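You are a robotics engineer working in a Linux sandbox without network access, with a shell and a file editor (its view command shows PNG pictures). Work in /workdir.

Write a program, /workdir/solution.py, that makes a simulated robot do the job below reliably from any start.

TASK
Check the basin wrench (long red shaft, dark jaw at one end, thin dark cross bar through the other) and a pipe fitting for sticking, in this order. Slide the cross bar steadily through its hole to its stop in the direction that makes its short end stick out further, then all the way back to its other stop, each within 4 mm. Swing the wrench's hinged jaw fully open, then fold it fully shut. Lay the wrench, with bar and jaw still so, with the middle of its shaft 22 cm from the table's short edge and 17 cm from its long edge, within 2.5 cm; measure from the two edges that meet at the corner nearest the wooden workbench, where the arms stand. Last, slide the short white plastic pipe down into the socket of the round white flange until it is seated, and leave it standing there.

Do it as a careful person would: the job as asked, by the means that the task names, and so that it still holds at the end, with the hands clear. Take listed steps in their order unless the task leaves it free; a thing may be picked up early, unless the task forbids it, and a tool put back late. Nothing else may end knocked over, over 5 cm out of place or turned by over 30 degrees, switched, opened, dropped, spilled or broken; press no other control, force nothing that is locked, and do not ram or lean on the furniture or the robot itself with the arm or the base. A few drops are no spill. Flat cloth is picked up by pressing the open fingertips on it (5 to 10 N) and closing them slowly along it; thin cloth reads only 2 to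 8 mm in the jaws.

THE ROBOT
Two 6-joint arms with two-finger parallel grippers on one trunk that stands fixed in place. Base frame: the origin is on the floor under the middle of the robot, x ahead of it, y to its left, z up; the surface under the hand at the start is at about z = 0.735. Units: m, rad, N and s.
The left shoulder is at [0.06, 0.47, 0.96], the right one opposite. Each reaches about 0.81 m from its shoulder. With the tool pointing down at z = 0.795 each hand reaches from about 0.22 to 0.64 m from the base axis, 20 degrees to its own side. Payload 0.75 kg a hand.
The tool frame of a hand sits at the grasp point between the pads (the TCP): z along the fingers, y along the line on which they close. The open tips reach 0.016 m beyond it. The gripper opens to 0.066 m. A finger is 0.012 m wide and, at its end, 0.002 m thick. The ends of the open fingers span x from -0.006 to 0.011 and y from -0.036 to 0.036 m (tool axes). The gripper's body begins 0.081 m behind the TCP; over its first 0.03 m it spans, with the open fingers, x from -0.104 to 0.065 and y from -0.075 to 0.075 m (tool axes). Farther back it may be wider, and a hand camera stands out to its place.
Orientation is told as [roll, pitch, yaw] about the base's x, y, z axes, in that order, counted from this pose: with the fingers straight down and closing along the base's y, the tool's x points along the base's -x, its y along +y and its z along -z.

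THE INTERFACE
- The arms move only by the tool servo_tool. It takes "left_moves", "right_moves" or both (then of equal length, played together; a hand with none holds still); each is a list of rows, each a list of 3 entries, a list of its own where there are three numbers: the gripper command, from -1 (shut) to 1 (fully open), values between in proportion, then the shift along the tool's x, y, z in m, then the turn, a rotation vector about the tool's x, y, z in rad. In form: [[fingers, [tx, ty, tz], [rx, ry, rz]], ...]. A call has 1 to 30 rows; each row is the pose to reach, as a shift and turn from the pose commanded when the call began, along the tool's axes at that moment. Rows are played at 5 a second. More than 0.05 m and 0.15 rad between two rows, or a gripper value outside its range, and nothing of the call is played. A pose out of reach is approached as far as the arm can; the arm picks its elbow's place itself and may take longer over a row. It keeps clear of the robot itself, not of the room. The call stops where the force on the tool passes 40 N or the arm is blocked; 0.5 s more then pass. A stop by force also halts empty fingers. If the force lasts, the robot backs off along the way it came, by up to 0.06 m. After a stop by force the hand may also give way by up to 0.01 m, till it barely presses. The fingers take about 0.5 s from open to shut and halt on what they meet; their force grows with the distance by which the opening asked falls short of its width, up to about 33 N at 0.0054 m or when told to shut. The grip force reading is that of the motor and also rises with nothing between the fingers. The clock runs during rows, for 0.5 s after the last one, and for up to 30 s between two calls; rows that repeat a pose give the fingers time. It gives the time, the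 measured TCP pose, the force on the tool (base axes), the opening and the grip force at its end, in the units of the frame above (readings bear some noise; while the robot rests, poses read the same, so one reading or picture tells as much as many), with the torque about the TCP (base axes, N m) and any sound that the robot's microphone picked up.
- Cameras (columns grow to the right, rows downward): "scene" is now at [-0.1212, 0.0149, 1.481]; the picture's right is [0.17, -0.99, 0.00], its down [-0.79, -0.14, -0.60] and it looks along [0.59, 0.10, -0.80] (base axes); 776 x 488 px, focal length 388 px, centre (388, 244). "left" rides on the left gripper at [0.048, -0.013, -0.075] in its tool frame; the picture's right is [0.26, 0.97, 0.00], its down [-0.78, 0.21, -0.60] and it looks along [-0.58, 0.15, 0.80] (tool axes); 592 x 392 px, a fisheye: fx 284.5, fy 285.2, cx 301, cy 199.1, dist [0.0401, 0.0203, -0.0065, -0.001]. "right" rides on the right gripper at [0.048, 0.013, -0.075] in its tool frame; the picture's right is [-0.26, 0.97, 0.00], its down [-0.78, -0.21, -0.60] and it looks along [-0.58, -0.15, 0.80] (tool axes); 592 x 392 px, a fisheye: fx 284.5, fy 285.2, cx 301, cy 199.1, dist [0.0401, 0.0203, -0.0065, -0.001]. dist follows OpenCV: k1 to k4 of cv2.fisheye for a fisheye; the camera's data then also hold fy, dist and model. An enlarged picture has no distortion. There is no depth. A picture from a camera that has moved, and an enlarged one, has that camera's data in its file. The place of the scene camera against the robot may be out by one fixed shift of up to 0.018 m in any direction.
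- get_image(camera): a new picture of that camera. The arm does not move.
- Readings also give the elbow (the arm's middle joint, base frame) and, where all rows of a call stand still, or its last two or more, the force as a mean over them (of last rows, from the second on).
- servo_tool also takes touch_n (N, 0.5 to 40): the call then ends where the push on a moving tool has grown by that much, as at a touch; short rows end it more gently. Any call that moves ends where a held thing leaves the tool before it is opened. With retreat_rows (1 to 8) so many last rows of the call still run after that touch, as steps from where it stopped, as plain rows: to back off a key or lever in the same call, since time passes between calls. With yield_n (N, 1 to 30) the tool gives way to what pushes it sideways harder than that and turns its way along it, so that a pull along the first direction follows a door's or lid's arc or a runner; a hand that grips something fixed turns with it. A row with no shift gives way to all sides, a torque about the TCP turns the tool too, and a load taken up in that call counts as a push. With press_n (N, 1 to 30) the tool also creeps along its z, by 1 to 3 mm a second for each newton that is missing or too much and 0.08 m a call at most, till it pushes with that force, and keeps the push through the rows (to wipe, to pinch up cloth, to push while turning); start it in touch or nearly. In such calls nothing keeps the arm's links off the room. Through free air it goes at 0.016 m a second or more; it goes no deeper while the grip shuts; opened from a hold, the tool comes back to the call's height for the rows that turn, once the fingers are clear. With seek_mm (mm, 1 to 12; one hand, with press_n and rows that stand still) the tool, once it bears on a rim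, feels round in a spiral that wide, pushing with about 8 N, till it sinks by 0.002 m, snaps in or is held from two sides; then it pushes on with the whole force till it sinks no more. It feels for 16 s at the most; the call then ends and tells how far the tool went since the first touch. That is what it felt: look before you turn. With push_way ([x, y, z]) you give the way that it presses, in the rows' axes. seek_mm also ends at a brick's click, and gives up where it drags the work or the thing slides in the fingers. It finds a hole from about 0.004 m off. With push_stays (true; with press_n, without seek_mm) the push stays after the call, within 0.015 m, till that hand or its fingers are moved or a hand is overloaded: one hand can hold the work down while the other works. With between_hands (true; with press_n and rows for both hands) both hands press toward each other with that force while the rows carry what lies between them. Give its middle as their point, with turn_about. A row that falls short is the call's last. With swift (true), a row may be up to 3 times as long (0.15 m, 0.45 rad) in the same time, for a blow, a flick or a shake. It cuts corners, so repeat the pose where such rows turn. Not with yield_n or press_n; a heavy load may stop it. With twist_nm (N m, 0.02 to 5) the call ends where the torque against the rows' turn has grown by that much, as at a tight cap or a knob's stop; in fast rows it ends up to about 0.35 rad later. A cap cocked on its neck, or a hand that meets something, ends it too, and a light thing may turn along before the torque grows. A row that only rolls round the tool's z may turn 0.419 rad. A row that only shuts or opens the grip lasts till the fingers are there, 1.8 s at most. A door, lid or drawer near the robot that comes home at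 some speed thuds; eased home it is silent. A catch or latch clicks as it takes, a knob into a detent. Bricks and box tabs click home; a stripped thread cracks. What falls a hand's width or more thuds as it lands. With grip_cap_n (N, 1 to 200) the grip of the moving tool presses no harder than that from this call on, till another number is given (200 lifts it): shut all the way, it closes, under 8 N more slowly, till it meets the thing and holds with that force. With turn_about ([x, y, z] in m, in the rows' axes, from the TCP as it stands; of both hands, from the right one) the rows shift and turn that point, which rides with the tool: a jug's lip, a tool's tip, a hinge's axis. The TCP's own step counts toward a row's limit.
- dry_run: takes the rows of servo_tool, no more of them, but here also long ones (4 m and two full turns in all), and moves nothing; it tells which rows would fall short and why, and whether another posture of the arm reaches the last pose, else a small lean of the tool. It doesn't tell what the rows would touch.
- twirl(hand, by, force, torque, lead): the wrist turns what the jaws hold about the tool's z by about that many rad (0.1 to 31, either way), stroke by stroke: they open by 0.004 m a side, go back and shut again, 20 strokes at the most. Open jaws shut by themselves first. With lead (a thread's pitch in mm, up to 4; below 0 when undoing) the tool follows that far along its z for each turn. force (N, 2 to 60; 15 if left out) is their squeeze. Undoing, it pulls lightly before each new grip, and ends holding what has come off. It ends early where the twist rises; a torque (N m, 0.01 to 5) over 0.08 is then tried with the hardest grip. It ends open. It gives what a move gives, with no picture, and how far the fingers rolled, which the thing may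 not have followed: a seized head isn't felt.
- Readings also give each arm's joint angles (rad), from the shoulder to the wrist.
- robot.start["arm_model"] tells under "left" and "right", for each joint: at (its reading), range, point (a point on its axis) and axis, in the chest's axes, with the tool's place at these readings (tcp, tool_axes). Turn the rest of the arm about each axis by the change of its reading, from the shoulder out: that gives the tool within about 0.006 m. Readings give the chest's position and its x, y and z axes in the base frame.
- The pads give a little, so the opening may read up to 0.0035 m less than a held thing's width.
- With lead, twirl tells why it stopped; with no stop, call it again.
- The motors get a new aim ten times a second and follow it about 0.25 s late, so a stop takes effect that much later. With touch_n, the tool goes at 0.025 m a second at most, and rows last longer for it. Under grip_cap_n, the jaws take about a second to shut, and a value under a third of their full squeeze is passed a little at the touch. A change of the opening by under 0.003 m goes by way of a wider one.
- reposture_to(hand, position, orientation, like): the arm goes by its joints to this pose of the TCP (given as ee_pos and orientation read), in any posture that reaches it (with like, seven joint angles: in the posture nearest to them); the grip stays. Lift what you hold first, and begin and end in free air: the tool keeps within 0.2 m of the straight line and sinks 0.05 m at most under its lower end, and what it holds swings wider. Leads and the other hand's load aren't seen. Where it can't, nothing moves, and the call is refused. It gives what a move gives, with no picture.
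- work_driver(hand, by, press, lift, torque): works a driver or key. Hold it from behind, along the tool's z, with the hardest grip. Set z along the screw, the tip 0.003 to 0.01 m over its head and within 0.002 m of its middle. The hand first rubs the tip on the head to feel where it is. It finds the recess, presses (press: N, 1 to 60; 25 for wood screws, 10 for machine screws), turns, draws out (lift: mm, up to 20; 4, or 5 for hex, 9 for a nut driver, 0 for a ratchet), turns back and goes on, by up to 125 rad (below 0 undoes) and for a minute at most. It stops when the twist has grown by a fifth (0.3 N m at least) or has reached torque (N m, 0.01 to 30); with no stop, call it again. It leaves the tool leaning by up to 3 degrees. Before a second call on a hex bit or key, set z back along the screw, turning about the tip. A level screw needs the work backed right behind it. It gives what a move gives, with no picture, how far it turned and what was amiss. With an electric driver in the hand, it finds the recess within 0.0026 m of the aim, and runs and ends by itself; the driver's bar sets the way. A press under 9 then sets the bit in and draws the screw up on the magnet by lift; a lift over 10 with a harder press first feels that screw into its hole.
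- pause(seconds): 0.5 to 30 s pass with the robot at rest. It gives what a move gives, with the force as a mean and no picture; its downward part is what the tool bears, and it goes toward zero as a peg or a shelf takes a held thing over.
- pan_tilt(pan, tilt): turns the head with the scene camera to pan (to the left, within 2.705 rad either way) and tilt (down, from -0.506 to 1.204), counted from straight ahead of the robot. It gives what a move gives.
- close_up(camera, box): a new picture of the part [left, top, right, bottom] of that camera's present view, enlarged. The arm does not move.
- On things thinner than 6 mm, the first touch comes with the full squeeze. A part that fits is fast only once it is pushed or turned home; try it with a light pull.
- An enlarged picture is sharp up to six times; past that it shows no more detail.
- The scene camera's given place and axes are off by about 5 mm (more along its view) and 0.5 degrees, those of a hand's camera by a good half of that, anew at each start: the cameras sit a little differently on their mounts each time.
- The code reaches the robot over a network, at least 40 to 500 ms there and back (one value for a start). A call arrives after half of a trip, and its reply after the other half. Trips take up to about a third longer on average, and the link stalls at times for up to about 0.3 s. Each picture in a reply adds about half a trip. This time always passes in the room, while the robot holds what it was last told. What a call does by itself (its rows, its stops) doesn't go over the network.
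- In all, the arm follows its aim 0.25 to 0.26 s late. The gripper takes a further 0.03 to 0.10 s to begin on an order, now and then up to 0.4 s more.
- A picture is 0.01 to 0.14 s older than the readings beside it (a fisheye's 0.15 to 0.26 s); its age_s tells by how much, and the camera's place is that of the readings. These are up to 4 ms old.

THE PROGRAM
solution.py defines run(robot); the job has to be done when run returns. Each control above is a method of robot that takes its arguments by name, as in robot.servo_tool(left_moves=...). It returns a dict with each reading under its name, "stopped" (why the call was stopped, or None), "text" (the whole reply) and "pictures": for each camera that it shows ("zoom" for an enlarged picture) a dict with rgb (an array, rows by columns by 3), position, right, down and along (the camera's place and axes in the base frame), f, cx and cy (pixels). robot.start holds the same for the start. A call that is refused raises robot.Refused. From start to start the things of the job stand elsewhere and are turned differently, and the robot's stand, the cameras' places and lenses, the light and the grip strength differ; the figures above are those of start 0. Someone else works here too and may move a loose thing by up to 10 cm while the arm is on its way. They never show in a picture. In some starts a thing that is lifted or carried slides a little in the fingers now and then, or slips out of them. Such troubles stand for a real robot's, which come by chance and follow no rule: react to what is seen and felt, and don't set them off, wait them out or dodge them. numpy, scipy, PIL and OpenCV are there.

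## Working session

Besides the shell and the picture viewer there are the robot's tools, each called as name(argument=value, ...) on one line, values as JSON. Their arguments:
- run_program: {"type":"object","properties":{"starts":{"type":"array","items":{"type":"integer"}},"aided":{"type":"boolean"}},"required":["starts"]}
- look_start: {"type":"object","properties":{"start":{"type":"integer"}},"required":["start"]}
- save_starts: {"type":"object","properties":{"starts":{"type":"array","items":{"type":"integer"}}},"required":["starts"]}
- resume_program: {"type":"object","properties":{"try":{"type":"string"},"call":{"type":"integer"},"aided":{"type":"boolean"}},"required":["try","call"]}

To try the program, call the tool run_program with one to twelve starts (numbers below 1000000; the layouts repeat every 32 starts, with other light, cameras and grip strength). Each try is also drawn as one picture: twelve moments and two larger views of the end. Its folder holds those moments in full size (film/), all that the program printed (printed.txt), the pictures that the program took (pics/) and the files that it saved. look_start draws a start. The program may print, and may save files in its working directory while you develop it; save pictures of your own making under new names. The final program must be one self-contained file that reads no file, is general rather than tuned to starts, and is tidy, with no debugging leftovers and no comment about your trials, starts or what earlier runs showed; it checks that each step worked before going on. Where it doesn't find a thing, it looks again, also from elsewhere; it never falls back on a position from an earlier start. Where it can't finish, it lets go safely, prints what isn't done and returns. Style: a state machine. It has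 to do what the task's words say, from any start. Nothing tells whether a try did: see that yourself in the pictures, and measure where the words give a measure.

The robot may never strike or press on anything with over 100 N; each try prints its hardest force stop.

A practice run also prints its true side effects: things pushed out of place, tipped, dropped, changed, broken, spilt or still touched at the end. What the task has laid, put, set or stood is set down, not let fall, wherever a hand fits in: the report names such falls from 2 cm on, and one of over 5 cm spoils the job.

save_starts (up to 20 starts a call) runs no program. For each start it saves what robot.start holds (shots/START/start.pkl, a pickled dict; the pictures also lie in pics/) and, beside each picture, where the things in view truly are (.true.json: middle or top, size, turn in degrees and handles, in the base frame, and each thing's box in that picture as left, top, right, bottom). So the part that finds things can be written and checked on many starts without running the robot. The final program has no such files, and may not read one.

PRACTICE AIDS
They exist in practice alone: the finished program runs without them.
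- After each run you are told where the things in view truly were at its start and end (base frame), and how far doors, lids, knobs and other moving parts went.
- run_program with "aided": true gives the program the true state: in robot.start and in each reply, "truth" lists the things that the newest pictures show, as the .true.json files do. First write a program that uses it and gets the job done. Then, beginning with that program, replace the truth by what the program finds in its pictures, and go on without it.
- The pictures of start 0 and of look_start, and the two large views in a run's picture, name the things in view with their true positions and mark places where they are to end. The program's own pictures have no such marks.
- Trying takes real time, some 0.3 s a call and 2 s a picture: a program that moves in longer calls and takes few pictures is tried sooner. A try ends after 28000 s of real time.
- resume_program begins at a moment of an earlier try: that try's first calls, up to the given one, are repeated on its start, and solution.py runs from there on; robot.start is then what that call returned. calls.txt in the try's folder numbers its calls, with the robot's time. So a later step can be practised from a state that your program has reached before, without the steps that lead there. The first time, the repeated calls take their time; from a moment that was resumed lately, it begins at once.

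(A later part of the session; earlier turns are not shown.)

```bash
cd /workdir && cat src/f_plan.py
```

```text
# ---------------------------------------------------------------- choosing grips and places

HOVER, LOW_LIFT, HIGH_LIFT = 0.055, 0.018, 0.046
TIP_FLOOR = TABLE + 0.0025
ENTRY_TILT = 0.25
HAND_DISCS = np.array([(x, y, -0.081) for x in np.linspace(-0.094, 0.055, 5) for y in np.linspace(-0.065, 0.065, 5)])

Grip = collections.namedtuple('Grip', 'point closing opening width floor leans rolls')
Plan = collections.namedtuple('Plan', 'cost arm thing part grip hold')
NO_PLAN = Plan(np.inf, *[None] * 5)

BAR_GRIPS = [Grip((-0.1206, -0.0225, -0.001), 0.1, 0.030, 0.0089, TIP_FLOOR + 0.001, (0, -0.15, 0.15), (0, -0.12, 0.12))]
JAW_GRIPS = [Grip((-0.001, -0.028, 0), 0, 0.044, 0.026, TIP_FLOOR + 0.001, (0, -0.2, 0.2, -0.4, 0.4), (0, -0.15, 0.15))]
SHAFT_GRIPS = [Grip((x, 0, 0), np.pi / 2, 0.030, 0.016, TIP_FLOOR - 0.0005, (0, -0.25, 0.25, -0.45, 0.45), (0,))
               for x in (0, -0.008, 0.008)]
BOSS_GRIPS = [Grip((0, 0, 0.022), closing, 0.05, 0.031, TABLE + 0.011, (0, -0.3, 0.3, -0.55, 0.55), (0,))
              for closing in np.arange(0, 3.1, np.pi / 6)]
PIPE_GRIPS = [Grip((0, 0, 0), np.pi / 2, 0.042, 0.0195, TIP_FLOOR - 0.0005, (0, -0.25, 0.25, -0.5, 0.5), (0, -0.15, 0.15))]
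SEATING_GRIPS = [PIPE_GRIPS[0]._replace(point=(x, 0, 0), leans=(-0.4, -0.55, -0.7)) for x in (-0.018, 0.018)]
CARRYING_GRIPS = {Wrench: SHAFT_GRIPS, Flange: BOSS_GRIPS, Pipe: PIPE_GRIPS}


def pinch(point, closing, lean, roll, grip):
    """The tool's pose with the point between the fingers and their lowest corner at the grip's floor."""
    R = turn(Z * (closing - np.pi / 2)) @ turn(X * roll) @ turn(Y * lean) @ DOWN
    lowest = min(R[2] @ [x, y * grip.opening / 2, 0] for x in (-0.005, 0.005) for y in (-1, 1))
    depth = (point[2] + lowest - grip.floor) / -R[2, 2]
    return frame(R, point - R @ [0.004, 0, TIP - depth])


def pinches(part, grip):
    """The ways to take a grip of a part that lies at this pose, each with a cost for its slant."""
    point = apply(part, grip.point)
    for flip, lean, roll in itertools.product((0, np.pi), grip.leans, grip.rolls):
        yield 0.6 * abs(lean) + 2.5 * abs(roll), pinch(point, yaw_of(part) + grip.closing + flip, lean, roll, grip)


def hand_discs(T, opening):
    """The room that the open fingers and the hand's body take."""
    fingers = [(0.003, side * (opening / 2 + out), z, radius) for side in (-1, 1)
               for out, z, radius in ((0.001, TIP, 0.005), (0.003, TIP - 0.008, 0.007), (0.006, TIP - 0.02, 0.01))]
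    discs = np.vstack([fingers, np.c_[HAND_DISCS, np.full(len(HAND_DISCS), 0.012)]])
    return np.c_[apply(T, discs[:, :3]), discs[:, 3]]


def raised(T, height):
    return shifted(T, Z * height)


def bar_stroke(x, T, slide):
    return between(T, shifted(T, turn(Z * x[3]) @ Y * (x[4] - slide)), 0.0018)


def jaw_stroke(x, T, angle):
    pivot = apply(flat_frame(*x[:4]), JAW_PIVOT)
    return [swung(T, pivot, Z * a) for a in np.linspace(0, angle - x[5], int(abs(angle - x[5]) / 0.05) + 2)[1:]]


def stand_gap(discs):
    return (discs[:, 0] - discs[:, 3]).min() - STAND_FRONT


def route(thing, target, n):
    """A thing's places on its way to a target. The way bows out where it would pass close by the robot's stand."""
    s = np.linspace(0, 1, n + 1)[1:]
    way = thing.x + np.outer(s, target - thing.x)
    if min(thing.x[0], target[0]) - thing.size < STAND_FRONT + 0.03:
        way[:, 0] += np.clip([0.03 - stand_gap(thing.discs(x)) for x in way], 0, 0.15 * np.minimum(s, 1 - s))
    return way


def carried(thing, target, T, step, angle):
    """The tool's poses that take a thing along its route, from a grip at T."""
    n = int(max(norm((target - thing.x)[:2]) / step, abs(target[3] - thing.x[3]) / angle)) + 1
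    return [flat_frame(*x[:4]) @ inv(thing.pose) @ T for x in route(thing, target, n)]


def upright(place, azimuth):
    """The pose of the pipe with its +x end down at a place."""
    R = turn(Z * azimuth)
    return frame(np.array([-Z, R @ Y, R @ X]).T, place + Z * PIPE_LENGTH / 2)


def heading(T):
    """The level way in which the fingers point."""
    return unit(T[:3, 2] * [1, 1, 0])


def past_socket(T):
    """The tool's pose, from the one T with the pipe seated, at which its camera sees the whole socket in front of the pipe."""
    return shifted(T, heading(T) * 0.022 + Z * 0.045)


def cheapest(options, rough, *finer, most=250):
    """The option with the least sum of costs, and that sum. The finer costs are reckoned only while an option may still win."""
    best, least = None, np.inf
    for cost, option in sorted(((rough(option), option) for option in options), key=first_of)[:most]:
        for more in finer:
            if cost < least - 0.05:
                cost += more(option)
            else:
                break
        else:
            if cost < least:
                best, least = option, cost
    return least, best


class Planner:
    """Weighs arms, grips and places. A cost under 1 is easy; over 2, something is in the way or hard to reach."""

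    def __init__(self, bench, arms):
        self.bench, self.arms = bench, arms
        self.tried, self.blocked = [], []

    def grudge(self, arm, T):
        return sum(other is arm and norm(gap(T, F) * [10, 10, 10, 1, 1, 1]) < 0.2 for other, F in self.tried) * 0.6

    def plan(self, thing, x, body, grips, motion, more=None):
        """The best arm and grip for a motion, which gives the tool's poses that follow the pose of the grip.
        A further cost may be given as a function of the arm and that pose."""
        part = thing.poses(x)[body]

        def reach(option):
            arm, _, _, T = option
            poses = motion(T)
            return arm.cost([raised(T, HOVER), T] + poses + [raised(poses[-1], HOVER)]) + self.grudge(arm, T)

        def room(option):
            _, grip, _, T = option
            return self.bench.crowding(np.vstack([hand_discs(P, grip.opening) for P in [T] + motion(T)]), thing, leeway=0.003)

        def rest(option):
            return more(option[0], option[3]) if more else 0.0

        options = [(arm, grip, slant + 0.03 * k, T) for k, grip in enumerate(grips) for slant, T in pinches(part, grip) for arm in self.arms]
        cost, option = cheapest(options, lambda option: option[2], reach, room, rest)
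        if option is None:
            return NO_PLAN
        arm, grip, _, T = option
        return Plan(cost, arm, thing, body, grip, inv(part) @ T)

    def sliding(self, x, slide):
        wrench = self.bench.wrench
        plan = self.plan(wrench, x, 1, BAR_GRIPS, lambda T: bar_stroke(x, T, slide)[-1:])
        swept = wrench.discs(np.r_[x[:4], slide, x[5]], top=False)[len(wrench.room[0]):-len(wrench.room[2])]
        return plan._replace(cost=plan.cost + 0.5 * self.bench.crowding(swept, wrench) + self.jostling(x, [x[ANGLE]]))

    def swinging(self, x, angle):
        plan = self.plan(self.bench.wrench, x, 2, JAW_GRIPS, lambda T: jaw_stroke(x, T, angle)[::-6][::-1])
        return plan._replace(cost=plan.cost + self.jostling(x, np.linspace(0, angle, 4)))

    def jostling(self, x, angles):
        """Grows as the jaw, at these angles, nears the clutter. The wrench shifts a little while it is worked on."""
        wrench = self.bench.wrench
        discs = np.vstack([wrench.discs(np.r_[x[:ANGLE], angle], top=False)[-len(wrench.room[2]):] for angle in angles])
        return 0.5 * nearness(self.bench.clutter_gap(discs) - 0.01)

    def lifting(self, x):
        wrench = self.bench.wrench
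        return self.plan(wrench, x, 0, SHAFT_GRIPS[:1], lambda T: [T], lambda arm, T: 2.5 * (not arm.can_carry([T, raised(T, LOW_LIFT)], wrench.weight)))

    def passages(self, thing, target):
        """The costs and heights for taking a thing past all that lies on its way to a place, the best first. At no height it is drawn."""
        way = np.vstack([thing.discs(x, top=False) for x in route(thing, target, 11)])
        stand = nearness((stand_gap(way) - 0.004) / 2)
        return sorted((extra + self.bench.crowding(way + [0, 0, lift - 0.008, 0], thing) + self.blocked.count((thing, lift)), lift)
                      for lift, extra in ((LOW_LIFT, 0.2 * stand), (HIGH_LIFT, 0.6 + stand), (0, 1.0)))

    def passage(self, thing, target, passages, arm, T):
        """The best of these passages that an arm has the strength for, from a grip at T."""
        way = [T] + carried(thing, target, T, 0.05, 0.3)
        return next((cost, lift) for cost, lift in passages if not lift or arm.can_carry([T] + [raised(P, lift) for P in way], thing.weight))

    def carrying(self, thing, target):
        """The plan for carrying a thing; its cost leaves out that of the best passage."""
        passages = self.passages(thing, target)
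        return self.plan(thing, thing.x, 0, CARRYING_GRIPS[type(thing)], lambda T: carried(thing, target, T, 0.15, 0.8),
                         lambda arm, T: self.passage(thing, target, passages, arm, T)[0] - passages[0][0])

    def seat(self, arm, hold):
        """The cost and the tool's pose for seating the pipe, with the tool at this pose in the pipe's frame."""
        bench, seat = self.bench, self.bench.flange.x[:3] + Z * PLATE_TOP

        def reach(T):
            tilted = raised(swung(T, seat, np.cross(Z, heading(T)) * ENTRY_TILT), BOSS_TOP)
            return arm.cost([past_socket(T), tilted, T, T @ frame(p=-Z * HOVER)])

        down = np.eye(4) if hold[0, 2] > 0 else flat_frame(0, 0, 0, np.pi)
        poses = [upright(seat, a) @ down @ hold for a in np.arange(-np.pi, np.pi, 0.17)]
        return cheapest(poses, lambda T: abs(wrap(np.arctan2(T[1, 2], T[0, 2]) - arm.azimuth(T[:3, 3]))) * 0.2,
                        lambda T: 2 * nearness((apply(T, HAND_BODY)[:, 2].min() - TABLE - 0.008) / 4),
                        reach, lambda T: bench.crowding(hand_discs(T, 0.03), bench.pipe), most=16)

    def seating_cost(self):
        """A function that gives the plan for seating the pipe from a place."""
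        known = {}

        def seating(x):
            def afterwards(arm, T):
                hold = inv(flat_frame(*x[:4])) @ T
                key = arm.side, round(abs(hold[0, 2]), 2), round(hold[0, 3] * np.sign(hold[0, 2]), 2)
                if key not in known:
                    known[key] = self.seat(arm, hold)[0]
                return known[key]

            return self.plan(self.bench.pipe, x, 0, SEATING_GRIPS, lambda T: [T], afterwards)

        return seating

    def places(self, thing, middle, radius, step, swing, turn_step=0.2):
        s = np.arange(-(radius // step), radius // step + 1) * step
        turns = np.arange(-(swing // turn_step), swing // turn_step + 1) * turn_step
        return [np.r_[middle[:2] + (dx, dy), thing.x[2], thing.x[3] + a, thing.x[4:]]
                for dx, dy, a in itertools.product(s, s, turns) if np.hypot(dx, dy) <= radius]

    def effort(self, thing, x):
        return 2 * norm((x - thing.x)[:2]) + 0.2 * abs(x[3] - thing.x[3])

    def free_place(self, thing, options, avoid, *finer, but=(), margin=0.006):
        """The cost and the best of these places to carry a thing to, clear of all else and of the discs to avoid."""
        bench = self.bench

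        def rough(x):
            discs = thing.discs(x, top=False) + [0, 0, 0, margin]
            return self.effort(thing, x) + bench.exposure(discs) + bench.crowding(discs, thing, *but) + nearness(disc_gap(discs, avoid))

        return cheapest(options, rough, lambda x: self.passages(thing, x)[0][0], *finer, lambda x: self.carrying(thing, x).cost)

    def berth(self, flange_home):
        """How the wrench is to lie at the goal. Being in the way counts against the pipe's and the flange's present places."""
        bench = self.bench
        wrench, pipe, flange = bench.wrench, bench.pipe, bench.flange

        def rough(x):
            discs = wrench.discs(x, top=False)
            in_way = disc_gap(discs, flange.discs())
            shift = max(0.0, PLATE_RADIUS + 0.008 - (norm(discs[:, :2] - flange_home[:2]) - discs[:, 3]).min())
            return (self.effort(wrench, x) + (norm(x[:2] - bench.goal[:2]) / 0.012) ** 2 + 0.1 * bench.exposure(discs)
                    + nearness(bench.clutter_gap(discs) - 0.006) + min(1.0, nearness(disc_gap(discs, pipe.discs()) - 0.006))
                    + min(nearness(in_way - 0.002), 1 + (shift / 0.032) ** 4))

        def reach(x):
            move, passages = flat_frame(*x[:4]) @ inv(wrench.pose), self.passages(wrench, x)
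            ways = [(slant, arm, T) for slant, T in pinches(wrench.pose, SHAFT_GRIPS[0]) for arm in self.arms]
            return cheapest(ways, first_of, lambda way: way[1].cost([way[2], move @ way[2]]),
                            lambda way: self.passage(wrench, x, passages, *way[1:])[0])[0]

        return cheapest(self.places(wrench, bench.goal, 0.0121, 0.004, 1.3, 0.1), rough, reach)
```

```bash
cd /workdir && cat src/g_job.py
```

```text
# ---------------------------------------------------------------- the job

CALIBRATION_VIEWS = [(0.24, 0, 0, 0), (0.24, 0.9, -0.3, 0), (0.26, 1.2, -0.2, -0.35), (0.22, 0.3, -0.5, 0.3), (0.28, -0.3, 0, -0.3),
                     (0.24, -1.0, -0.2, 0.3), (0.22, -0.8, -0.4, 0), (0.26, 0, -0.6, 0)]
CAMERA_LIFTS = (0, 0.016, -0.016, 0.032, -0.032)
SLACK = {SLIDE: 0.002, ANGLE: np.radians(3)}
BAR_OVERSHOOT, JAW_OVERSHOOT = 0.011, np.radians(4)
BAR_PRESS, TOUCH = 9.0, 3.5
GOAL_SLACK = 0.016
FLANGE_LEEWAY = 0.04
PIPE_BOX = (120, 0, 480, 340)
ENTRY_SHORT, ENTRY_STEP, ENTRY_WEAVE, ENTRY_DEPTH = 0.004, 0.002, 0.03, 0.003
TRIES = 7


class Job:
    """A state machine: each state does a piece of work and returns the next state."""

    def __init__(self, robot):
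        self.robot = robot
        self.arms = [Arm(robot, side) for side in ('left', 'right')]
        self.bench = Bench(robot)
        self.wrench, self.flange, self.pipe = self.bench.things
        self.planner = Planner(self.bench, [])
        self.steps = {self.slide_bar_out: 'slide the cross bar out to its stop',
                      self.slide_bar_back: 'slide the cross bar back to its other stop',
                      self.swing_jaw: 'swing the jaw open and fold it shut',
                      self.lay_wrench: 'lay the wrench at its place',
                      self.check_wrench: 'check that the bar and the jaw have stayed at their stops',
                      self.seat_pipe: 'seat the pipe in the flange'}
        self.done = set()
        self.visits = collections.Counter()
        self.out = list(self.arms)
        self.in_hand = self.held_pipe = self.socket = None
        self.flange_home = None
        self.pipe_may_stand = False

    def run(self):
        self.run_from(self.set_up)  # dev
    def run_from(self, state):  # dev
        state = self.set_up  # final
        while state is not None:
            checkpoint(self, state.__name__)  # dev
            self.visits[state] += 1
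            if self.visits[state] > TRIES * (4 if state in (self.survey, self.recover) else 1):
                state = self.give_up
            log('==', state.__name__, report(self.robot))  # dev
            try:
                state = state()
                save_kept()  # dev
            except (Trouble, self.robot.Refused) as trouble:
                print('Trouble:', trouble)
                save_kept()  # dev
                state = self.recover

    def next_step(self):
        return next((step for step in self.steps if step not in self.done), self.check_all)

    def finish(self, step):
        self.done.add(step)
        self.planner.tried.clear()

    # ------------------------------------------------------------ states

    def set_up(self):
        """Finds the table, the wrench and its goal; each try looks another way."""
        bench = self.bench
        self.park()
        bench.find_table((0.0, 0.3, -0.3)[(self.visits[self.set_up] - 1) % 3])
        tiles = bench.tiles()
        if not any(bench.find(self.wrench, bench.lifted(tiles, lift), bench.middles, 0.25) for lift in CAMERA_LIFTS):
            raise Trouble('the wrench is not found')
        bench.find_goal(tiles)
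        bench.find(self.flange, tiles, bench.middles, 0.25)
        return self.calibrate

    def calibrate(self):
        """Calibrates the arms that reach the work, and lines them up with the scene camera by the things that both see."""
        bench = self.bench
        for arm in self.arms:
            if arm in self.planner.arms or norm((bench.goal - arm.shoulder)[:2]) > 0.7:
                continue
            marks = [(thing, thing.x) for thing in (self.wrench, self.flange) if bench.confirm(thing)]
            target = (bench.goal + self.wrench.x[:3]) / 2
            poses = [arm.viewpoint(target, *view) for view in CALIBRATION_VIEWS]
            views = [self.look_from(arm, T) for T in poses if T is not None]
            self.park()
            if len(views) < 6 or not arm.calibrate(views):
                raise Trouble('the %s arm could not be calibrated' % arm.side)
            self.line_up(arm, views, [thing for thing, x in marks if bench.confirm(thing) and norm((thing.x - x)[:2]) < 0.003])
            self.planner.arms.append(arm)
        return self.survey

    def survey(self):
        """Finds where everything lies now."""
        bench = self.bench
        self.park()
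        tiles = bench.tiles()
        for thing in bench.things:
            if thing is self.pipe and self.pipe_may_stand and self.pipe_stands():
                continue
            if not bench.confirm(thing) and not (bench.find(thing, tiles, bench.middles, 0.25) and bench.confirm(thing)):
                self.sweep(thing)
        if self.flange_home is None or norm((self.flange.x - self.flange_home)[:2]) > FLANGE_LEEWAY + 0.008:
            self.flange_home = self.flange.x
        bench.map_clutter(tiles)
        return self.next_step()

    def slide_bar_out(self):
        return self.slide_bar(self.slide_bar_out, BAR_TRAVEL, BAR_TRAVEL + BAR_OVERSHOOT)

    def slide_bar_back(self):
        return self.slide_bar(self.slide_bar_back, 0.0, -BAR_OVERSHOOT)

    def swing_jaw(self):
        """Swings the jaw to its open stop and back in one grip, for it does not stay open by itself."""
        wrench = self.wrench
        plan = self.plan_with_room(lambda x: self.planner.swinging(x, JAW_TRAVEL + JAW_OVERSHOOT))
        arm, T = plan.arm, self.grasp(plan)
        self.in_hand = None
        arm.follow(jaw_stroke(wrench.x, T, JAW_TRAVEL + JAW_OVERSHOOT), free=False)
        log('   stroke', arm.width, report(self.robot))  # dev
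        wrench.x[ANGLE] = JAW_TRAVEL
        seen = wrench.track([arm.look()]) or self.bench.confirm(wrench)
        wrench.x[ANGLE] = wrap(yaw_of(arm.pose @ inv(plan.hold)) - wrench.x[3])
        log('   open', seen, np.degrees(wrench.x[ANGLE]).round(1), report(self.robot))  # dev
        opened = seen and self.holds(plan) and wrench.x[ANGLE] > JAW_TRAVEL - SLACK[ANGLE]
        arm.follow(jaw_stroke(wrench.x, arm.pose, -JAW_OVERSHOOT), free=False)
        log('   stroke', arm.width, report(self.robot))  # dev
        if self.ends_at(plan, ANGLE, 0.0) and opened:
            self.finish(self.swing_jaw)
        return self.next_step()

    def lay_wrench(self):
        """Clears the wrench's place of the pipe and the flange, then carries it there."""
        planner, wrench, flange, pipe = self.planner, self.wrench, self.flange, self.pipe
        self.plan_with_room(planner.lifting)
        _, berth = planner.berth(self.flange_home)
        if berth is None:
            raise Trouble('the wrench cannot be carried to its place')
        log('berth', round(_, 2), ((berth[:2] - self.bench.goal[:2]) * 1000).round(), np.degrees(berth[3]).round())  # dev
        taken = wrench.discs(berth) + [0, 0, 0, 0.006]
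        moves = [(wrench, berth)]
        if disc_gap(flange.discs(top=False), taken) < -0.002:
            options = planner.places(flange, self.flange_home, FLANGE_LEEWAY, 0.004, 0)
            moves.insert(0, (flange, planner.free_place(flange, options, taken, but=(wrench, pipe), margin=0)[1]))
            taken = np.vstack([taken, flange.discs(moves[0][1])])
        if disc_gap(pipe.discs(top=False), taken) < 0.002:
            moves.insert(0, (pipe, self.pipe_place(taken)[1]))
        for thing, target in moves:
            self.carry(thing, target)
        self.finish(self.lay_wrench)
        return self.check_wrench

    def check_wrench(self):
        """Makes sure of the wrench's place, and that the bar and the jaw have stayed at their stops."""
        wrench = self.wrench
        self.park()
        if not self.bench.confirm(wrench):
            raise Trouble('the wrench is not where it was laid')
        if not self.wrench_lies_right():
            self.done.discard(self.lay_wrench)
        for j, step, point in ((SLIDE, self.slide_bar_back, (-0.115, -0.005, 0)), (ANGLE, self.swing_jaw, (0.13, -0.01, 0))):
            slack = SLACK[j] * (1.0 if self.visits[self.check_wrench] == 1 else 1.5)
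            if not (wrench.seen[j] and wrench.x[j] < slack):
                self.inspect(apply(wrench.pose, point), j)
            if wrench.x[j] > slack:
                self.done -= {step, self.lay_wrench}
        if self.lay_wrench in self.done:
            self.finish(self.check_wrench)
        return self.survey

    def seat_pipe(self):
        """Takes up the pipe, from a better place if need be, and turns it upright by the socket."""
        planner, pipe = self.planner, self.pipe
        plan = planner.seating_cost()(pipe.x)
        if plan.cost > 2.0:
            cost, place = self.pipe_place(np.zeros((0, 4)))
            if cost < plan.cost - 0.5:
                self.carry(pipe, place)
                return self.seat_pipe
        arm = plan.arm
        self.grasp(plan)
        _, T = planner.seat(arm, plan.hold)
        self.held_pipe, self.socket = held_frame(inv(plan.hold), T), self.flange.x[:3]
        arm.go(self.over(arm.pose), 0.007)
        self.pipe_may_stand = True
        self.turn_pipe(arm, past_socket(T))
        return self.find_socket

    def find_socket(self):
        """Looks at the held pipe, and at the socket past it."""
        arm = self.in_hand[0].arm
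        arm.go(past_socket(self.hung(arm, PLATE_TOP)), 0.006)
        view = arm.look(PIPE_BOX)
        self.sight_pipe(arm, view)
        self.socket = self.sight_socket(arm, view, 1.25)
        log('   off', ((self.pipe_end(arm) - self.socket - Z * BOSS_TOP) * 1000).round(1), report(self.robot).split('|', 3)[-1])  # dev
        keep('insert', [view], G=self.held_pipe, tool=arm.pose, socket=self.socket, mount=arm.mount, first=True)  # dev
        return self.enter_socket

    def enter_socket(self):
        """Dips the low edge of the tilted pipe into the socket, and weaves on toward the far wall till the whole end drops in."""
        arm = self.in_hand[0].arm
        for height in (0.015, 0.007, 0.003, 0):
            arm.go(self.hung(arm, BOSS_TOP + height, ENTRY_TILT, ENTRY_SHORT), 0.004, free=height > 0.005)
        for stage in range(5):
            arm.follow([self.hung(arm, BOSS_TOP - ENTRY_DEPTH - 0.0008 * s, ENTRY_TILT, ENTRY_SHORT - s * ENTRY_STEP)
                        @ frame(turn(Z * ENTRY_WEAVE * np.sin(2 * np.pi * s))) for s in stage + np.linspace(0, 1, 9)], free=False)
            log('   weave', ((self.pipe_end(arm) - self.socket - Z * BOSS_TOP) * 1000).round(1), report(self.robot).split('|', 3)[-1])  # dev
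            if self.pipe_end(arm)[2] < self.socket[2] + BOSS_TOP - ENTRY_DEPTH:
                break
        self.socket = np.r_[self.pipe_end(arm)[:2], self.socket[2]]
        return self.push_home

    def push_home(self):
        """Sets the pipe upright, slides it down till it bears on its seat, and lets go."""
        arm = self.in_hand[0].arm
        arm.go(self.hung(arm, BOSS_TOP - 0.01), 0.002, free=False)
        for height, push, slack in ((BOSS_TOP - 0.014, 0, 0.007), (PLATE_TOP, 0.005, 0.005)):
            T = self.hung(arm, height)
            arm.go(raised(T, -push), 0.002, free=False)
            log('   in', (gap(T, arm.pose) * 1000).round(1), report(self.robot))  # dev
            if arm.pose[2, 3] > T[2, 3] + slack:
                arm.go(raised(arm.pose, 0.04), 0.004)
                return self.find_socket
        socket = self.sight_socket(arm, arm.look(PIPE_BOX), 1.1)
        if norm((socket - self.pipe_end(arm))[:2]) > 0.008:
            raise Trouble('the pipe is not in the socket')
        self.flange.x = np.r_[socket[:2], self.flange.x[2:]]
        self.let_go(arm, 0.045, -arm.pose[:3, 2])
        arm.go(raised(arm.pose, 0.07))
        return self.check_all

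    def check_all(self):
        """With the hands clear, makes sure that everything holds."""
        self.park()
        if not self.pipe_stands():
            raise Trouble('the pipe is not seated')
        if not (self.bench.confirm(self.wrench) and self.wrench_lies_right()):
            self.done.discard(self.check_wrench)
            raise Trouble('the wrench is not at its place')
        print('The job is done.')

    def recover(self):
        self.free_hands()
        if self.bench.goal is None:
            return self.set_up
        return self.survey if self.visits[self.survey] else self.calibrate

    def give_up(self):
        try:
            self.free_hands()
            self.park()
        except (Trouble, self.robot.Refused) as trouble:
            print('Trouble:', trouble)
        print('Not done:', '; '.join(text for step, text in self.steps.items() if step not in self.done) or 'the last check')

    # ------------------------------------------------------------ looking

    def look_from(self, arm, T):
        self.bring(arm, T)
        return arm.look()

    def line_up(self, arm, views, things):
        """Shifts and turns an arm's frame so that it has these things where the scene camera has them."""
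        for thing in things:
            keep('track', views, name=thing.name, x=thing.x, radius=0.06)  # dev
            seen = thing.in_depth(views, 0.06)
            if seen is not None:
                arm.base = flat_frame(*thing.x[:3], thing.x[3] - seen[3]) @ frame(p=-seen[:3])
                log('lined up', arm.side, thing.name, ((thing.x - seen)[:4] * 1000).round(1))  # dev
                return
        raise Trouble('the %s arm could not be lined up with the scene camera' % arm.side)

    def sweep(self, thing):
        """Looks for a thing with the hands' cameras, all over the table within reach, the nearest places first."""
        bench = self.bench
        targets = [bench.goal + (dx, dy, 0) for dx in (-0.17, 0, 0.17) for dy in np.arange(-2, 3) * 0.17]
        for target in sorted(targets, key=lambda p: norm((p - thing.x[:3])[:2])):
            arm = min(self.planner.arms, key=lambda a: norm(a.shoulder - target))
            T = arm.viewpoint(target, 0.25) if bench.table.inside(target) > -0.03 else None
            if T is not None and bench.find(thing, [self.look_from(arm, T)], [target], 0.14):
                return
        raise Trouble('the %s is not found' % thing.name)

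    def inspect(self, point, j):
        """Measures the bar or the jaw from close by."""
        wrench = self.wrench
        options = [(arm.cost([T]) + (arm not in self.out), arm, T) for arm in self.planner.arms for yaw in (0, 0.7, -0.7)
                   for T in [arm.viewpoint(point, 0.19, yaw)] if T is not None]
        for _, arm, T in sorted(options, key=first_of)[:3]:
            if wrench.track([self.look_from(arm, T)]) and wrench.seen[j]:
                return
        raise Trouble('the wrench is unclear')

    def wrench_lies_right(self):
        log('off goal', ((self.wrench.x[:2] - self.bench.goal[:2]) * 1000).round(1))  # dev
        return norm(self.wrench.x[:2] - self.bench.goal[:2]) < GOAL_SLACK

    def pipe_stands(self):
        """Tells, and keeps in mind, whether the scene camera shows the pipe seated."""
        flange = self.flange
        view = self.bench.look(flange.x, 0.14)
        keep('stands', [view], x=flange.x)  # dev
        self.done.discard(self.seat_pipe)
        for dx, dy in itertools.product((0, -0.006, 0.006), repeat=2):
            fit = Fit([view], STANDING, standing_poses, np.r_[flange.x[:2] + (dx, dy), 0, 0, 0], STANDING_SPREAD, flange.reaches)
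            log('   stands', (fit.x * 1000).round(1), [round(float(fit.support(b)), 2) for b in range(3)])  # dev
            if fit.support(0) > 0.5 and fit.support(2) > 0.85 and abs(fit.x[2]) < 0.003:
                self.done.add(self.seat_pipe)
                self.pipe.x = np.r_[fit.x[:2], self.pipe.x[2:]]
                return True
        return False

    # ------------------------------------------------------------ moving

    def bring(self, arm, T):
        """Takes an empty hand to a pose, with the other arm out of the way."""
        self.park(but=arm)
        far = arm not in self.out
        self.out = [arm]
        arm.travel(T, 0.22 if far else 0.14 if self.pipe_may_stand else TALL_CLUTTER + 0.005)

    def park(self, but=None):
        for arm in [arm for arm in self.out if arm is not but]:
            arm.travel(frame(DOWN, (0.3, np.sign(arm.shoulder[1]) * 0.55, 1.05)), 0.25)
            self.out.remove(arm)

    def approach(self, plan):
        """Hovers over a grip till the hand's camera shows that the thing lies still under it. Gives the grip's pose.
        Where the picture is burnt out, the scene camera is believed."""
        if plan.arm is None:
            raise Trouble('no hand can take a grip that is needed')
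        arm, thing = plan.arm, plan.thing
        T = thing.poses(thing.x)[plan.part] @ plan.hold
        log('plan', thing.name, plan.part, round(plan.cost, 2), arm.side, np.degrees(arm.joint_path([T])[0]).round())  # dev
        self.planner.tried.append((arm, T))
        for _ in range(5):
            view = self.look_from(arm, raised(T, HOVER))
            if not thing.track([view]) and not thing.lost_in_glare(view):
                thing.missed()
                raise Trouble('the %s is not where it was' % thing.name)
            last, T = T, thing.poses(thing.x)[plan.part] @ plan.hold
            if norm(gap(last, T)[:3]) < 0.005:
                return T
        raise Trouble('the %s does not lie still' % thing.name)

    def grasp(self, plan):
        """Comes down on a grip, eases off the table if the fingertips bear on it, and shuts them. Gives the pose of the grip as taken."""
        arm, T = plan.arm, self.approach(plan)
        arm.grip(plan.grip.opening)
        arm.go(raised(T, 0.03))
        bearings = []
        for height in (0.02, 0.01, 0):
            bearings.append(arm.bearing)
            arm.go(raised(T, height), 0.005, free=height > 0)
            if arm.pose[2, 3] - T[2, 3] > height + 0.003:
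                arm.go(raised(T, height - 0.001), free=False)
            log('   down', (gap(raised(T, height), arm.pose) * 1000).round(1))  # dev
            if arm.pose[2, 3] - T[2, 3] > height + 0.0045:
                raise Trouble('the fingers came down on something')
        if arm.bearing > np.mean(bearings) + TOUCH:
            log('   touch', bearings, arm.bearing)  # dev
            arm.go(raised(T, arm.pose[2, 3] - T[2, 3] + 0.0015))
        arm.grip(0)
        log('   held', arm.width, (gap(T, arm.pose) * 1000).round(1), report(self.robot))  # dev
        if not self.holds(plan):
            plan.thing.missed()
            raise Trouble('the fingers missed the %s' % plan.thing.name)
        self.in_hand = plan, raised(T, arm.pose[2, 3] - T[2, 3])
        return self.in_hand[1]

    def let_go(self, arm, opening, way=Z):
        arm.relax()
        arm.grip(opening)
        self.in_hand = None
        arm.go(shifted(arm.pose, way * HOVER), 0.012)
        arm.grip(OPEN)

    def holds(self, plan):
        return abs(plan.arm.width - plan.grip.width) < 0.004

    def slide_bar(self, step, stop, beyond):
        """Slides the bar against a stop in one even stroke, pressing it down lightly so that the wrench stays put."""
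        wrench = self.wrench
        plan = self.plan_with_room(lambda x: self.planner.sliding(x, beyond))
        T = self.grasp(plan)
        self.in_hand = None
        pressed = raised(T, -plan.arm.give(BAR_PRESS))
        log('   press', round(plan.arm.give(BAR_PRESS) * 1000, 1))  # dev
        plan.arm.follow([pressed] * 2 + bar_stroke(wrench.x, pressed, beyond), free=False)
        log('   stroke', (gap(bar_stroke(wrench.x, T, beyond)[-1], plan.arm.pose) * 1000).round(1), plan.arm.width, report(self.robot))  # dev
        if self.ends_at(plan, SLIDE, stop):
            self.finish(step)
        return self.next_step()

    def ends_at(self, plan, j, stop):
        """Lets go of the bar or the jaw, and tells whether it is seen at this stop."""
        wrench, point = self.wrench, plan.arm.pose[:3, 3]
        wrench.x[j] = stop
        self.let_go(plan.arm, plan.grip.opening)
        if not (wrench.track([plan.arm.look()]) and wrench.seen[j]):
            self.inspect(point, j)
        return (wrench.x[j] > stop - SLACK[j]) if stop else (wrench.x[j] < SLACK[j])

    def plan_with_room(self, plan_at):
        """The plan for some work on the wrench. Where that is cramped, it is first carried to a better place, well off its goal."""
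        wrench, planner = self.wrench, self.planner
        plan = plan_at(wrench.x)
        if plan.cost > 1.8:
            options = [x for x in planner.places(wrench, wrench.x, 0.2, 0.02, 0.7) if norm(x[:2] - self.bench.goal[:2]) > 0.045]
            cost, place = planner.free_place(wrench, options, np.zeros((0, 4)), lambda x: plan_at(x).cost,
                                             lambda x: 0.4 * planner.swinging(x, JAW_TRAVEL).cost, lambda x: 0.3 * planner.lifting(x).cost)
            log('room', round(plan.cost, 2), round(cost, 2), place)  # dev
            if cost < plan.cost - 0.2:
                self.carry(wrench, place)
                return plan_at(wrench.x)
        return plan

    def pipe_place(self, avoid):
        seating = self.planner.seating_cost()
        options = self.planner.places(self.pipe, self.pipe.x, 0.26, 0.02, 1.5)
        return self.planner.free_place(self.pipe, options, avoid, lambda x: seating(x).cost)

    def carry(self, thing, target):
        """Carries a thing low over the table and sets it down."""
        if target is None:
            raise Trouble('there is no place for the %s' % thing.name)
        plan = self.planner.carrying(thing, target)
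        arm, T = plan.arm, self.grasp(plan)
        _, lift = self.planner.passage(thing, target, self.planner.passages(thing, target), arm, T)
        way = carried(thing, target, T, 0.01 if lift else 0.004, 0.05)
        E = way[-1]
        if lift:
            arm.weight = thing.weight
            arm.go(raised(T, LOW_LIFT), 0.005)
            log('   lifted', lift, (gap(raised(T, LOW_LIFT), arm.pose) * 1000).round(1), report(self.robot))  # dev
            if arm.pose[2, 3] < T[2, 3] + LOW_LIFT / 2:
                arm.strength = arm.moment(arm.q + arm.zero, thing.weight) - 0.4
                raise Trouble('the %s is too heavy at this reach' % thing.name)
            arm.go(raised(T, lift), 0.006)
        arm.follow([raised(P, lift) for P in way], free=lift > 0)
        log('   carried', (gap(raised(E, lift), arm.pose) * 1000).round(1), arm.width, report(self.robot))  # dev
        if norm(gap(raised(E, lift), arm.pose)[:2]) > 0.012 or not self.holds(plan):
            self.planner.blocked.append((thing, lift))
            raise Trouble('the %s caught on something' % thing.name)
        self.in_hand = plan, E
        arm.go(raised(E, min(lift, 0.007)), 0.004, free=lift > 0)
        arm.go(raised(E, -0.002), 0.0025, free=False)
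        log('   set', (gap(E, arm.pose) * 1000).round(1), report(self.robot))  # dev
        self.let_go(arm, plan.grip.opening)
        thing.x = np.r_[target[:4], thing.x[4:]]
        if not thing.track([arm.look()]):
            raise Trouble('the %s is not where it was set down' % thing.name)

    def over(self, T):
        """The pose above a grip of the lying pipe from which it can be turned upright."""
        return raised(T, max(0.035, self.bench.headroom(apply(T @ self.held_pipe, PIPE_SKIN)).max()))

    def turn_pipe(self, arm, T):
        arm.travel(T, 0.045, apply(self.held_pipe, PIPE_SKIN), self.bench.headroom)

    def pipe_end(self, arm):
        return apply(arm.pose @ self.held_pipe, X * PIPE_LENGTH / 2)

    def hung(self, arm, height, tilt=0.0, short=0.0):
        """The tool's pose at which the held pipe's lower end is at this height over the flange's origin.
        The pipe may lean away from the hand, and its end fall short of the middle."""
        T, ahead = arm.pose, heading(arm.pose)
        T = frame(turn(np.cross(Z, ahead) * tilt) @ turn(np.cross((T @ self.held_pipe)[:3, 0], -Z)) @ T[:3, :3], T[:3, 3])
        return shifted(T, self.socket + Z * height - ahead * short - apply(T @ self.held_pipe, X * PIPE_LENGTH / 2))

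    def sight_pipe(self, arm, view):
        """Corrects the pipe's pose in the tool's frame. The pads centre it, but it may have slid or tipped between them."""
        view = copy.copy(view)
        view.pose, view.features = arm.mount, edge_features(view.rgb, 0.5)

        def poses(x):
            return [self.held_pipe @ frame(turn([0, x[3], x[4]]), x[:3])]

        def fit(along, tilt, play):
            return Fit([view], Pipe.bodies, poses, [along, 0, 0, tilt, 0], [0.003, 0.0006, 0.002, play, 0.01], FINE_REACHES[1:])

        firm = [fit(along, 0, 0) for along in np.arange(-7, 8) * 0.002]
        tipped = [fit(along, tilt, 0.03) for along in np.arange(-4, 5) * 0.003 for tilt in (0.05, -0.05, 0.15, -0.15, 0.25, -0.25)]
        best = max(firm + tipped, key=lambda f: f.support() - 0.4 * abs(f.x[3]) - 3 * abs(f.x[0]))
        log('   pipe', (best.x * 1000).round(1), round(float(best.support()), 2))  # dev
        if best.support() < 0.55 or not self.holds(self.in_hand[0]):
            raise Trouble('the pipe is not in the fingers as it should be')
        self.held_pipe = poses(best.x * [1, 0, 1, 1, 0])[0]

    def sight_socket(self, arm, view, least):
        """The flange's place, as this hand sees it past the pipe. Its plate and its boss must have this much support together."""
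        flange, pipe_pose = self.flange, view.pose @ inv(arm.mount) @ self.held_pipe
        fit = max((Fit([view], flange.bodies + [Pipe.bodies[0][:1]], lambda x: flange.poses(np.r_[x, 0]) + [pipe_pose],
                       self.socket + (dx, dy, 0), (0.005, 0.005, 0.002), FINE_REACHES)
                   for dx, dy in itertools.product(np.arange(-2, 3) * 0.005, repeat=2)), key=lambda f: f.support(0) + f.support(1))
        log('   socket', ((fit.x - self.socket) * 1000).round(1), [round(float(fit.support(b)), 2) for b in range(2)])  # dev
        if fit.support(0) + fit.support(1) < least:
            raise Trouble('the flange is not where it was')
        return fit.x

    def free_hands(self):
        """Sets down what a hand holds, opens the fingers and lifts them clear."""
        held, self.in_hand = self.in_hand, None
        if held is not None and held[0].arm.width > held[0].grip.width - 0.004:
            plan, T = held
            arm = plan.arm
            if plan.thing is self.pipe and (arm.pose @ inv(plan.hold))[2, 2] < 0.8:
                arm.go(raised(arm.pose, 0.04), 0.005)
                self.turn_pipe(arm, self.over(T))
            arm.go(raised(T, max(0.0, arm.pose[2, 3] - T[2, 3])), 0.01)
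            arm.go(T, 0.003, free=False)
        for arm in self.out:
            if arm.fingers < 1:
                self.let_go(arm, max(arm.width + 0.015, 0.03))


def held_frame(G, T):
    """The held pipe's pose in the tool's frame, with +x toward the end that is down at the tool's pose T, and y along the tool's."""
    axis = G[:3, 0] * -np.sign((T @ G)[2, 0])
    return frame(np.array([axis, Y, np.cross(axis, Y)]).T, G[:3, 3])


def run(robot):
    robot = Spy(robot)  # dev
    Job(robot).run()
```

```bash
cd /workdir && cat src/e_bench.py; cat scratch/m9.py; cat scratch/k5.py; cat scratch/m10.py; cat tools/build.sh
```

```text
# ---------------------------------------------------------------- the table as the scene camera sees it

GOAL_FROM_EDGES = np.array([0.22, 0.17])
MAP_MIDDLE, MAP_CELLS, MAP_CELL = np.array([0.45, 0.0]), 330, 0.002
LOW_CLUTTER = 0.025


def signed_distance(mask):
    mask = mask.astype(np.uint8)
    return (cv2.distanceTransform(1 - mask, cv2.DIST_L2, 5) - cv2.distanceTransform(mask, cv2.DIST_L2, 5)) * MAP_CELL


def large(mask, area):
    """Those patches of a map that are larger than this."""
    _, patches, stats, _ = cv2.connectedComponentsWithStats(mask)
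    return (stats[:, cv2.CC_STAT_AREA] * MAP_CELL ** 2 > area)[patches] & (patches > 0)


class Bench:
    """The table, the job's things on it, and a map of all else that lies there."""

    def __init__(self, robot):
        self.robot = robot
        self.table, self.wrench, self.pipe, self.flange = Table(), Wrench(), Pipe(), Flange()
        self.things = [self.wrench, self.flange, self.pipe]
        self.whole = self.middles = self.goal = self.clutter = None
        self.lift = 0.0

    def look(self, middle=None, half=0.0):
        size = self.robot.start['pictures']['scene']['rgb'].shape[1::-1]
        box = [0, 0, *size]
        if middle is not None:
            uv = self.whole.project(np.c_[middle[:2] + TABLE_CORNERS * half, np.full(4, TABLE)])
            box = np.r_[np.clip(uv.min(0), 0, np.subtract(size, 60)), np.clip(uv.max(0), 60, size)].round().astype(int).tolist()
        view = View(self.robot.close_up(camera='scene', box=box)['pictures']['zoom'])
        view.pose = shifted(view.told, Z * self.lift)
        view.blind = view.hit(view.pixels(), STAND_TOP)[..., 0] < STAND_FRONT + 0.005
        return view

    def lifted(self, views, lift):
        """Corrects the camera's height, in these views and in all later ones."""
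        self.lift = lift
        for view in views:
            view.pose = shifted(view.told, Z * lift)
        return views

    def tiles(self):
        return [self.look(middle, (0.25, 0.3)) for middle in self.middles]

    def find_table(self, pan):
        def before_robot(places, yaws):
            return places[..., 0] - TABLE_HALF[0] * abs(np.cos(yaws)) - TABLE_HALF[1] * abs(np.sin(yaws)) > -0.1

        self.robot.pan_tilt(pan=pan, tilt=0.85)
        self.lift = 0.0
        self.middles = [turn(Z * pan) @ [0.43, y, 0] for y in (0, -0.3, 0.3)]
        self.whole = self.look()
        found = self.table.sightings([self.whole], np.array([0.6, 0]), 0.8, allowed=before_robot)
        if not found or found[0][1].support() < 0.4:
            raise Trouble('the table is not found')
        self.table.x = found[0][1].x

    def find_goal(self, tiles):
        """Corrects the camera's height by the wrench's length, then measures off the goal from the corner nearest the robot.
        A jaw that seems a little open is more likely a wrong length."""
        wrench, table = self.wrench, self.table
        view = self.look(wrench.x, wrench.size + 0.01)
        pixel, trials = view.project(wrench.x[:3]), []
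        for lift in np.arange(-10, 11) * 0.004:
            for _, fit in wrench.sightings(self.lifted([view], lift), view.hit(pixel, wrench.x[2]), 0.015, 0.03, count=2)[:1]:
                fit = wrench.refined([view], fit)
                trials.append((fit.support() - 0.6 * min(abs(fit.x[ANGLE]), 0.25), lift, fit.x))
        score, lift, x = max(trials, key=first_of, default=(0, None, None))
        if score < wrench.least_support - 0.15:
            raise Trouble('the wrench is unclear')
        spread = np.r_[0.01, 0.01, 0.005, wrench.spread[3:5], 0.005]
        fit = Fit(self.lifted([view], lift), wrench.bodies, wrench.poses, x, spread, (0.002, 0.001))
        wrench.x = np.r_[fit.x[:2], x[2], fit.x[3:]]
        table.x = table.fit(self.lifted([self.whole] + tiles, lift + x[2] - fit.x[2]), table.x).x
        corner = min(TABLE_CORNERS, key=lambda c: norm(apply(table.pose, [*c * TABLE_HALF, 0])[:2]))
        self.goal = apply(table.pose, [*corner * (TABLE_HALF - GOAL_FROM_EDGES), 0])
        log('table', table.x.round(4), round(float(fit.support()), 2), 'lift', round(self.lift, 4), 'goal', self.goal.round(4))  # dev

    def on_table(self, places, yaws):
        return self.table.inside(places) > 0

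    def confirm(self, thing):
        """Tells whether a close picture shows the thing at its last known place."""
        return thing.placed and thing.track([self.look(thing.x, thing.size + 0.01)])

    def find(self, thing, views, middles, radius):
        """Searches pictures for a thing, and takes the best place. The scene camera is not believed against a hand's."""
        found = [(score, fit, view) for view, middle in zip(views, middles)
                 for score, fit in thing.sightings([view], middle, radius, allowed=self.on_table)]
        log('   find', thing.name, [(round(float(s), 2), round(float(f.support()), 2), f.x[:2].round(3).tolist()) for s, f, _ in sorted(found, key=first_of, reverse=True)[:5]])  # dev
        for score, fit, view in sorted(found, key=first_of, reverse=True):
            believed = view.joints is not None or not thing.refuted(fit.x)
            if believed and score > thing.least_score and thing.merit(view, fit) > thing.least_support:
                thing.adopt([view], fit)
                thing.placed = True
                return True
        return False

    def map_clutter(self, views):
        """Maps the distance to whatever else lies on the table, and to the big dark things, which are tall and overhang their shadows.
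        A clear wrapping shows only as a slight dimming round its contents. What reaches up to the wrench may go on behind it."""
        size = 2 * MAP_CELLS + 1
        busy, dim, dark, black = np.zeros((4, size, size), np.uint8)
        for view in views:
            rgb, shown = view.from_above(MAP_MIDDLE, MAP_CELLS, MAP_CELL, TABLE)
            L = (np.log(rgb + 6.0) - np.log(view.white + 6.0)).astype(np.float32)
            light = L.mean(2)
            sharp = np.abs(light - cv2.GaussianBlur(light, (0, 0), 1.5)) > 0.09
            busy |= shown & (sharp | (np.ptp(L, axis=2) > 0.6) | (light < -1.7))
            dim |= shown & (np.abs(light - cv2.dilate(cv2.blur(light, (5, 5)), np.ones((41, 41))) + 0.32) < 0.17)
            dark |= shown & (L.max(2) < -0.8)
            black |= shown & (light < -1.6)
        own, shade = self.covered(views[0], self.things), self.covered(views[0], self.things, 0.7)
        s = np.arange(-MAP_CELLS, MAP_CELLS + 1) * MAP_CELL
        places = np.dstack([*np.meshgrid(s + MAP_MIDDLE[0], s + MAP_MIDDLE[1]), np.full(own.shape, TABLE)])
        busy &= (self.table.inside(places) > 0.022) & (views[0].hit(views[0].project(places), STAND_TOP)[..., 0] > STAND_FRONT + 0.028)
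        low = large(cv2.morphologyEx(busy * (1 - shade), cv2.MORPH_CLOSE, np.ones((5, 5))), 0.0001)
        low |= (signed_distance(low) < 0.014) & (busy > own)
        low |= (signed_distance(low) < 0.026) & (cv2.morphologyEx(dim, cv2.MORPH_OPEN, np.ones((4, 4))) > shade)
        dark |= signed_distance(cv2.medianBlur(black * low, 11)) < 0.012
        dark = large(cv2.medianBlur(dark * (1 - own) * (signed_distance(low) < 0.035), 11), 0.008)
        tall = signed_distance(signed_distance(dark) < 0.03) < -0.028
        low |= (signed_distance(low) < 0.016) & (self.covered(views[0], [self.wrench]) > 0)
        self.clutter = [(signed_distance(low) + 0.003, LOW_CLUTTER), (signed_distance(tall), TALL_CLUTTER)]

    def covered(self, view, things, shadow=0.0):
        """A map of what things hide from a view, with shadows that are so long for their height."""
        mask = np.zeros((2 * MAP_CELLS + 1,) * 2, np.uint8)
        for x, y, top, radius in np.vstack([thing.discs() for thing in things]):
            for point in view.hit(view.project([[x, y, TABLE], [x, y, top]]), TABLE):
                cv2.circle(mask, self.cells(point).tolist(), int((radius + 0.009 + shadow * (top - TABLE)) / MAP_CELL), 1, -1)
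        return mask

    def cells(self, points):
        return np.clip(np.round((points[..., :2] - MAP_MIDDLE) / MAP_CELL).astype(int) + MAP_CELLS, 0, 2 * MAP_CELLS)

    def clutter_gap(self, discs):
        """How far discs (x, y, the height of their bottom, radius) keep from the clutter."""
        c, r = self.cells(discs).T
        return min(np.maximum(distance[r, c] - discs[:, 3], discs[:, 2] - TABLE - top).min() for distance, top in self.clutter)

    def headroom(self, points):
        """How far points must keep over the table to pass the tall things; it falls off steeply beside them."""
        c, r = self.cells(points).T
        distance, top = self.clutter[-1]
        return top + 0.008 - 2 * np.maximum(distance[r, c] - 0.012, 0)

    def crowding(self, discs, *but, leeway=0.0):
        """Grows as discs near the clutter or the job's things."""
        others = np.vstack([np.zeros((0, 4))] + [thing.discs() for thing in self.things if thing not in but])
        return 0.5 * nearness(self.clutter_gap(discs) - leeway) + nearness(disc_gap(discs, others))

    def exposure(self, discs):
        """Grows as a thing nears the table's rim or goes out of sight behind the robot's stand."""
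        rim = (self.table.inside(discs) - discs[:, 3]).min()
        return nearness((rim - 0.01) / 4) + 0.3 * nearness((discs[:, 0].min() - STAND_FRONT - 0.02) / 4)


def disc_gap(discs, others):
    apart = norm(discs[:, None, :2] - others[:, :2]) - discs[:, None, 3] - others[:, 3]
    return np.maximum(apart, discs[:, None, 2] - others[:, 2]).min(initial=1.0)


def nearness(distance):
    return max(0.0, 1 - distance / 0.006) ** 2


import sys; sys.path.insert(0,'tools'); sys.path.insert(0,'scratch')
from k5 import *
D=loadD(sys.argv[1]); job=D['job']; p=job.planner; b=job.bench; pipe=job.pipe
p.tried=[]
print(pipe.x, job.flange.x)
for k,grip in enumerate(SEATING_GRIPS+PIPE_GRIPS):
  for slant,T in pinches(pipe.pose,grip):
    for arm in p.arms:
        r=arm.cost([raised(T,HOVER),T])
        if r>3: continue
        d=hand_discs(T,grip.opening)
        hold=inv(pipe.pose)@T
        s=p.seat(arm,hold) if k<2 else (0,None)
        print(k,arm.side,'slant %.2f reach %.2f room %.2f gap fingers %.0f body %.0f'%(slant,r,b.crowding(d,pipe,leeway=0.003),b.clutter_gap(d[:6])*1000,b.clutter_gap(d[6:])*1000),'seat %.2f'%s[0], '' if s[1] is None else 'seatgap %.0f'%(b.clutter_gap(hand_discs(s[1],0.03))*1000))
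t=time.time(); c,pl=job.pipe_place(np.zeros((0,4))); print(c,pl,time.time()-t)
if pl is not None:
    print(p.passages(pipe,pl), p.carrying(pipe,pl).cost, p.seating_cost()(pl).cost, p.effort(pipe,pl))
save('scratch/o.png',picture(job,[(pipe,pipe.x)]+([(pipe,pl)] if pl is not None else []),mid=np.array([0.35,-0.33]),half=0.25))
import sys; sys.path.insert(0,'tools'); sys.path.insert(0,'scratch')
from k2 import *
def loadD(path):
    class R: pass
    class U(pickle.Unpickler):
        def persistent_load(s,p): return R if p=='robot' else dev.__dict__[p[2:]]
    return U(open(path,'rb')).load()
def marks_true(S):
    P={}
    def d(t,a=0): y=np.radians(t['yaw'])+a; return np.array([np.cos(y),np.sin(y)])
    if 'large screwdriver' in S: t=S['large screwdriver']; P['sd tip']=t['centre'][:2]+d(t)*0.112; P['sd mid']=t['centre'][:2]+d(t)*0.06
    if 'spline roller' in S: t=S['spline roller']; P['roller']=t['centre'][:2]-d(t)*0.0955-d(t)*0.003
    if 'midget wrench pouch' in S:
        t=S['midget wrench pouch']
        for k,s in enumerate((1,-1)): P['pouch%d'%k]=t['centre'][:2]-d(t)*0.061+d(t,np.pi/2)*0.032*s
    if 'bagged supply tube' in S:
        t=S['bagged supply tube']
        for k,s in enumerate((-0.1,0,0.15)): P['bag%d'%k]=t['centre'][:2]+d(t)*s-d(t,np.pi/2)*0.029
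    return P
def to_scene(job,S,p):
    t=S['basin wrench']; w=job.wrench.x
    return p+(w[:2]-t['centre'][:2])
if __name__=='__main__':
  rows=[]
  for run in sorted(glob.glob('runs/05[457]_*')+glob.glob('runs/04[68]_*')):
    f=sorted(glob.glob(run+'/ck_*slide_bar_out.pkl'))
    if not f: continue
    D=loadD(f[0]); job,S=D['job'],D['seen']; b=job.bench
    out={}
    for n,p in marks_true(S).items():
        c,r=b.cells(to_scene(job,S,p)); out[n]=b.clutter[0][0][r,c]*1000
    rows.append(out); print(run[5:],((job.wrench.x[:2]-S['basin wrench']['centre'][:2])*1000).round(),{k:round(float(v)) for k,v in out.items()}, S.get('spline roller',{}).get('tilt'))
  for k in rows[0]: v=[r[k] for r in rows if k in r]; print(k,np.percentile(v,[5,50,95]).round(1))
import sys; sys.path.insert(0,'tools'); sys.path.insert(0,'scratch')
from m9 import *
from k2 import picture
ims=[]
for run in sys.argv[1:]:
    job,T=survey(run); job.bench.map_clutter(T); job.bench.whole=T[0] if abs(job.bench.goal[1])<0.15 else T[1] if job.bench.goal[1]<0 else T[2]
    c,b=job.planner.berth(job.flange_home); print(run,round(c,2),((b-np.r_[job.bench.goal,0,0,0])[:2]*1000).round(),np.degrees(b[3]).round())
    ims.append(picture(job,[(job.wrench,b)],half=0.26))
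save('scratch/o.png',grid(ims,3,600))
#!/bin/bash
# usage: build.sh [extra.py]   |   build.sh final   |   build.sh resume runs/NNN/ck_x.pkl
cd /workdir
if [ "$1" = final ]; then cat src/[a-y]_*.py | grep -v '# dev$' | sed 's/  # final$//' > solution.py
elif [ "$1" = resume ]; then cat src/[a-z]_*.py | grep -v '# final$' > solution.py
cat >> solution.py <<EOT
def run(robot):
    D = restore(Spy(robot), '/workdir/$2')
    D['job'].run_from(getattr(D['job'], D['name']))
EOT
else cat src/[a-z]_*.py $1 | grep -v '# final$' > solution.py; fi
python3 -m py_compile solution.py
```

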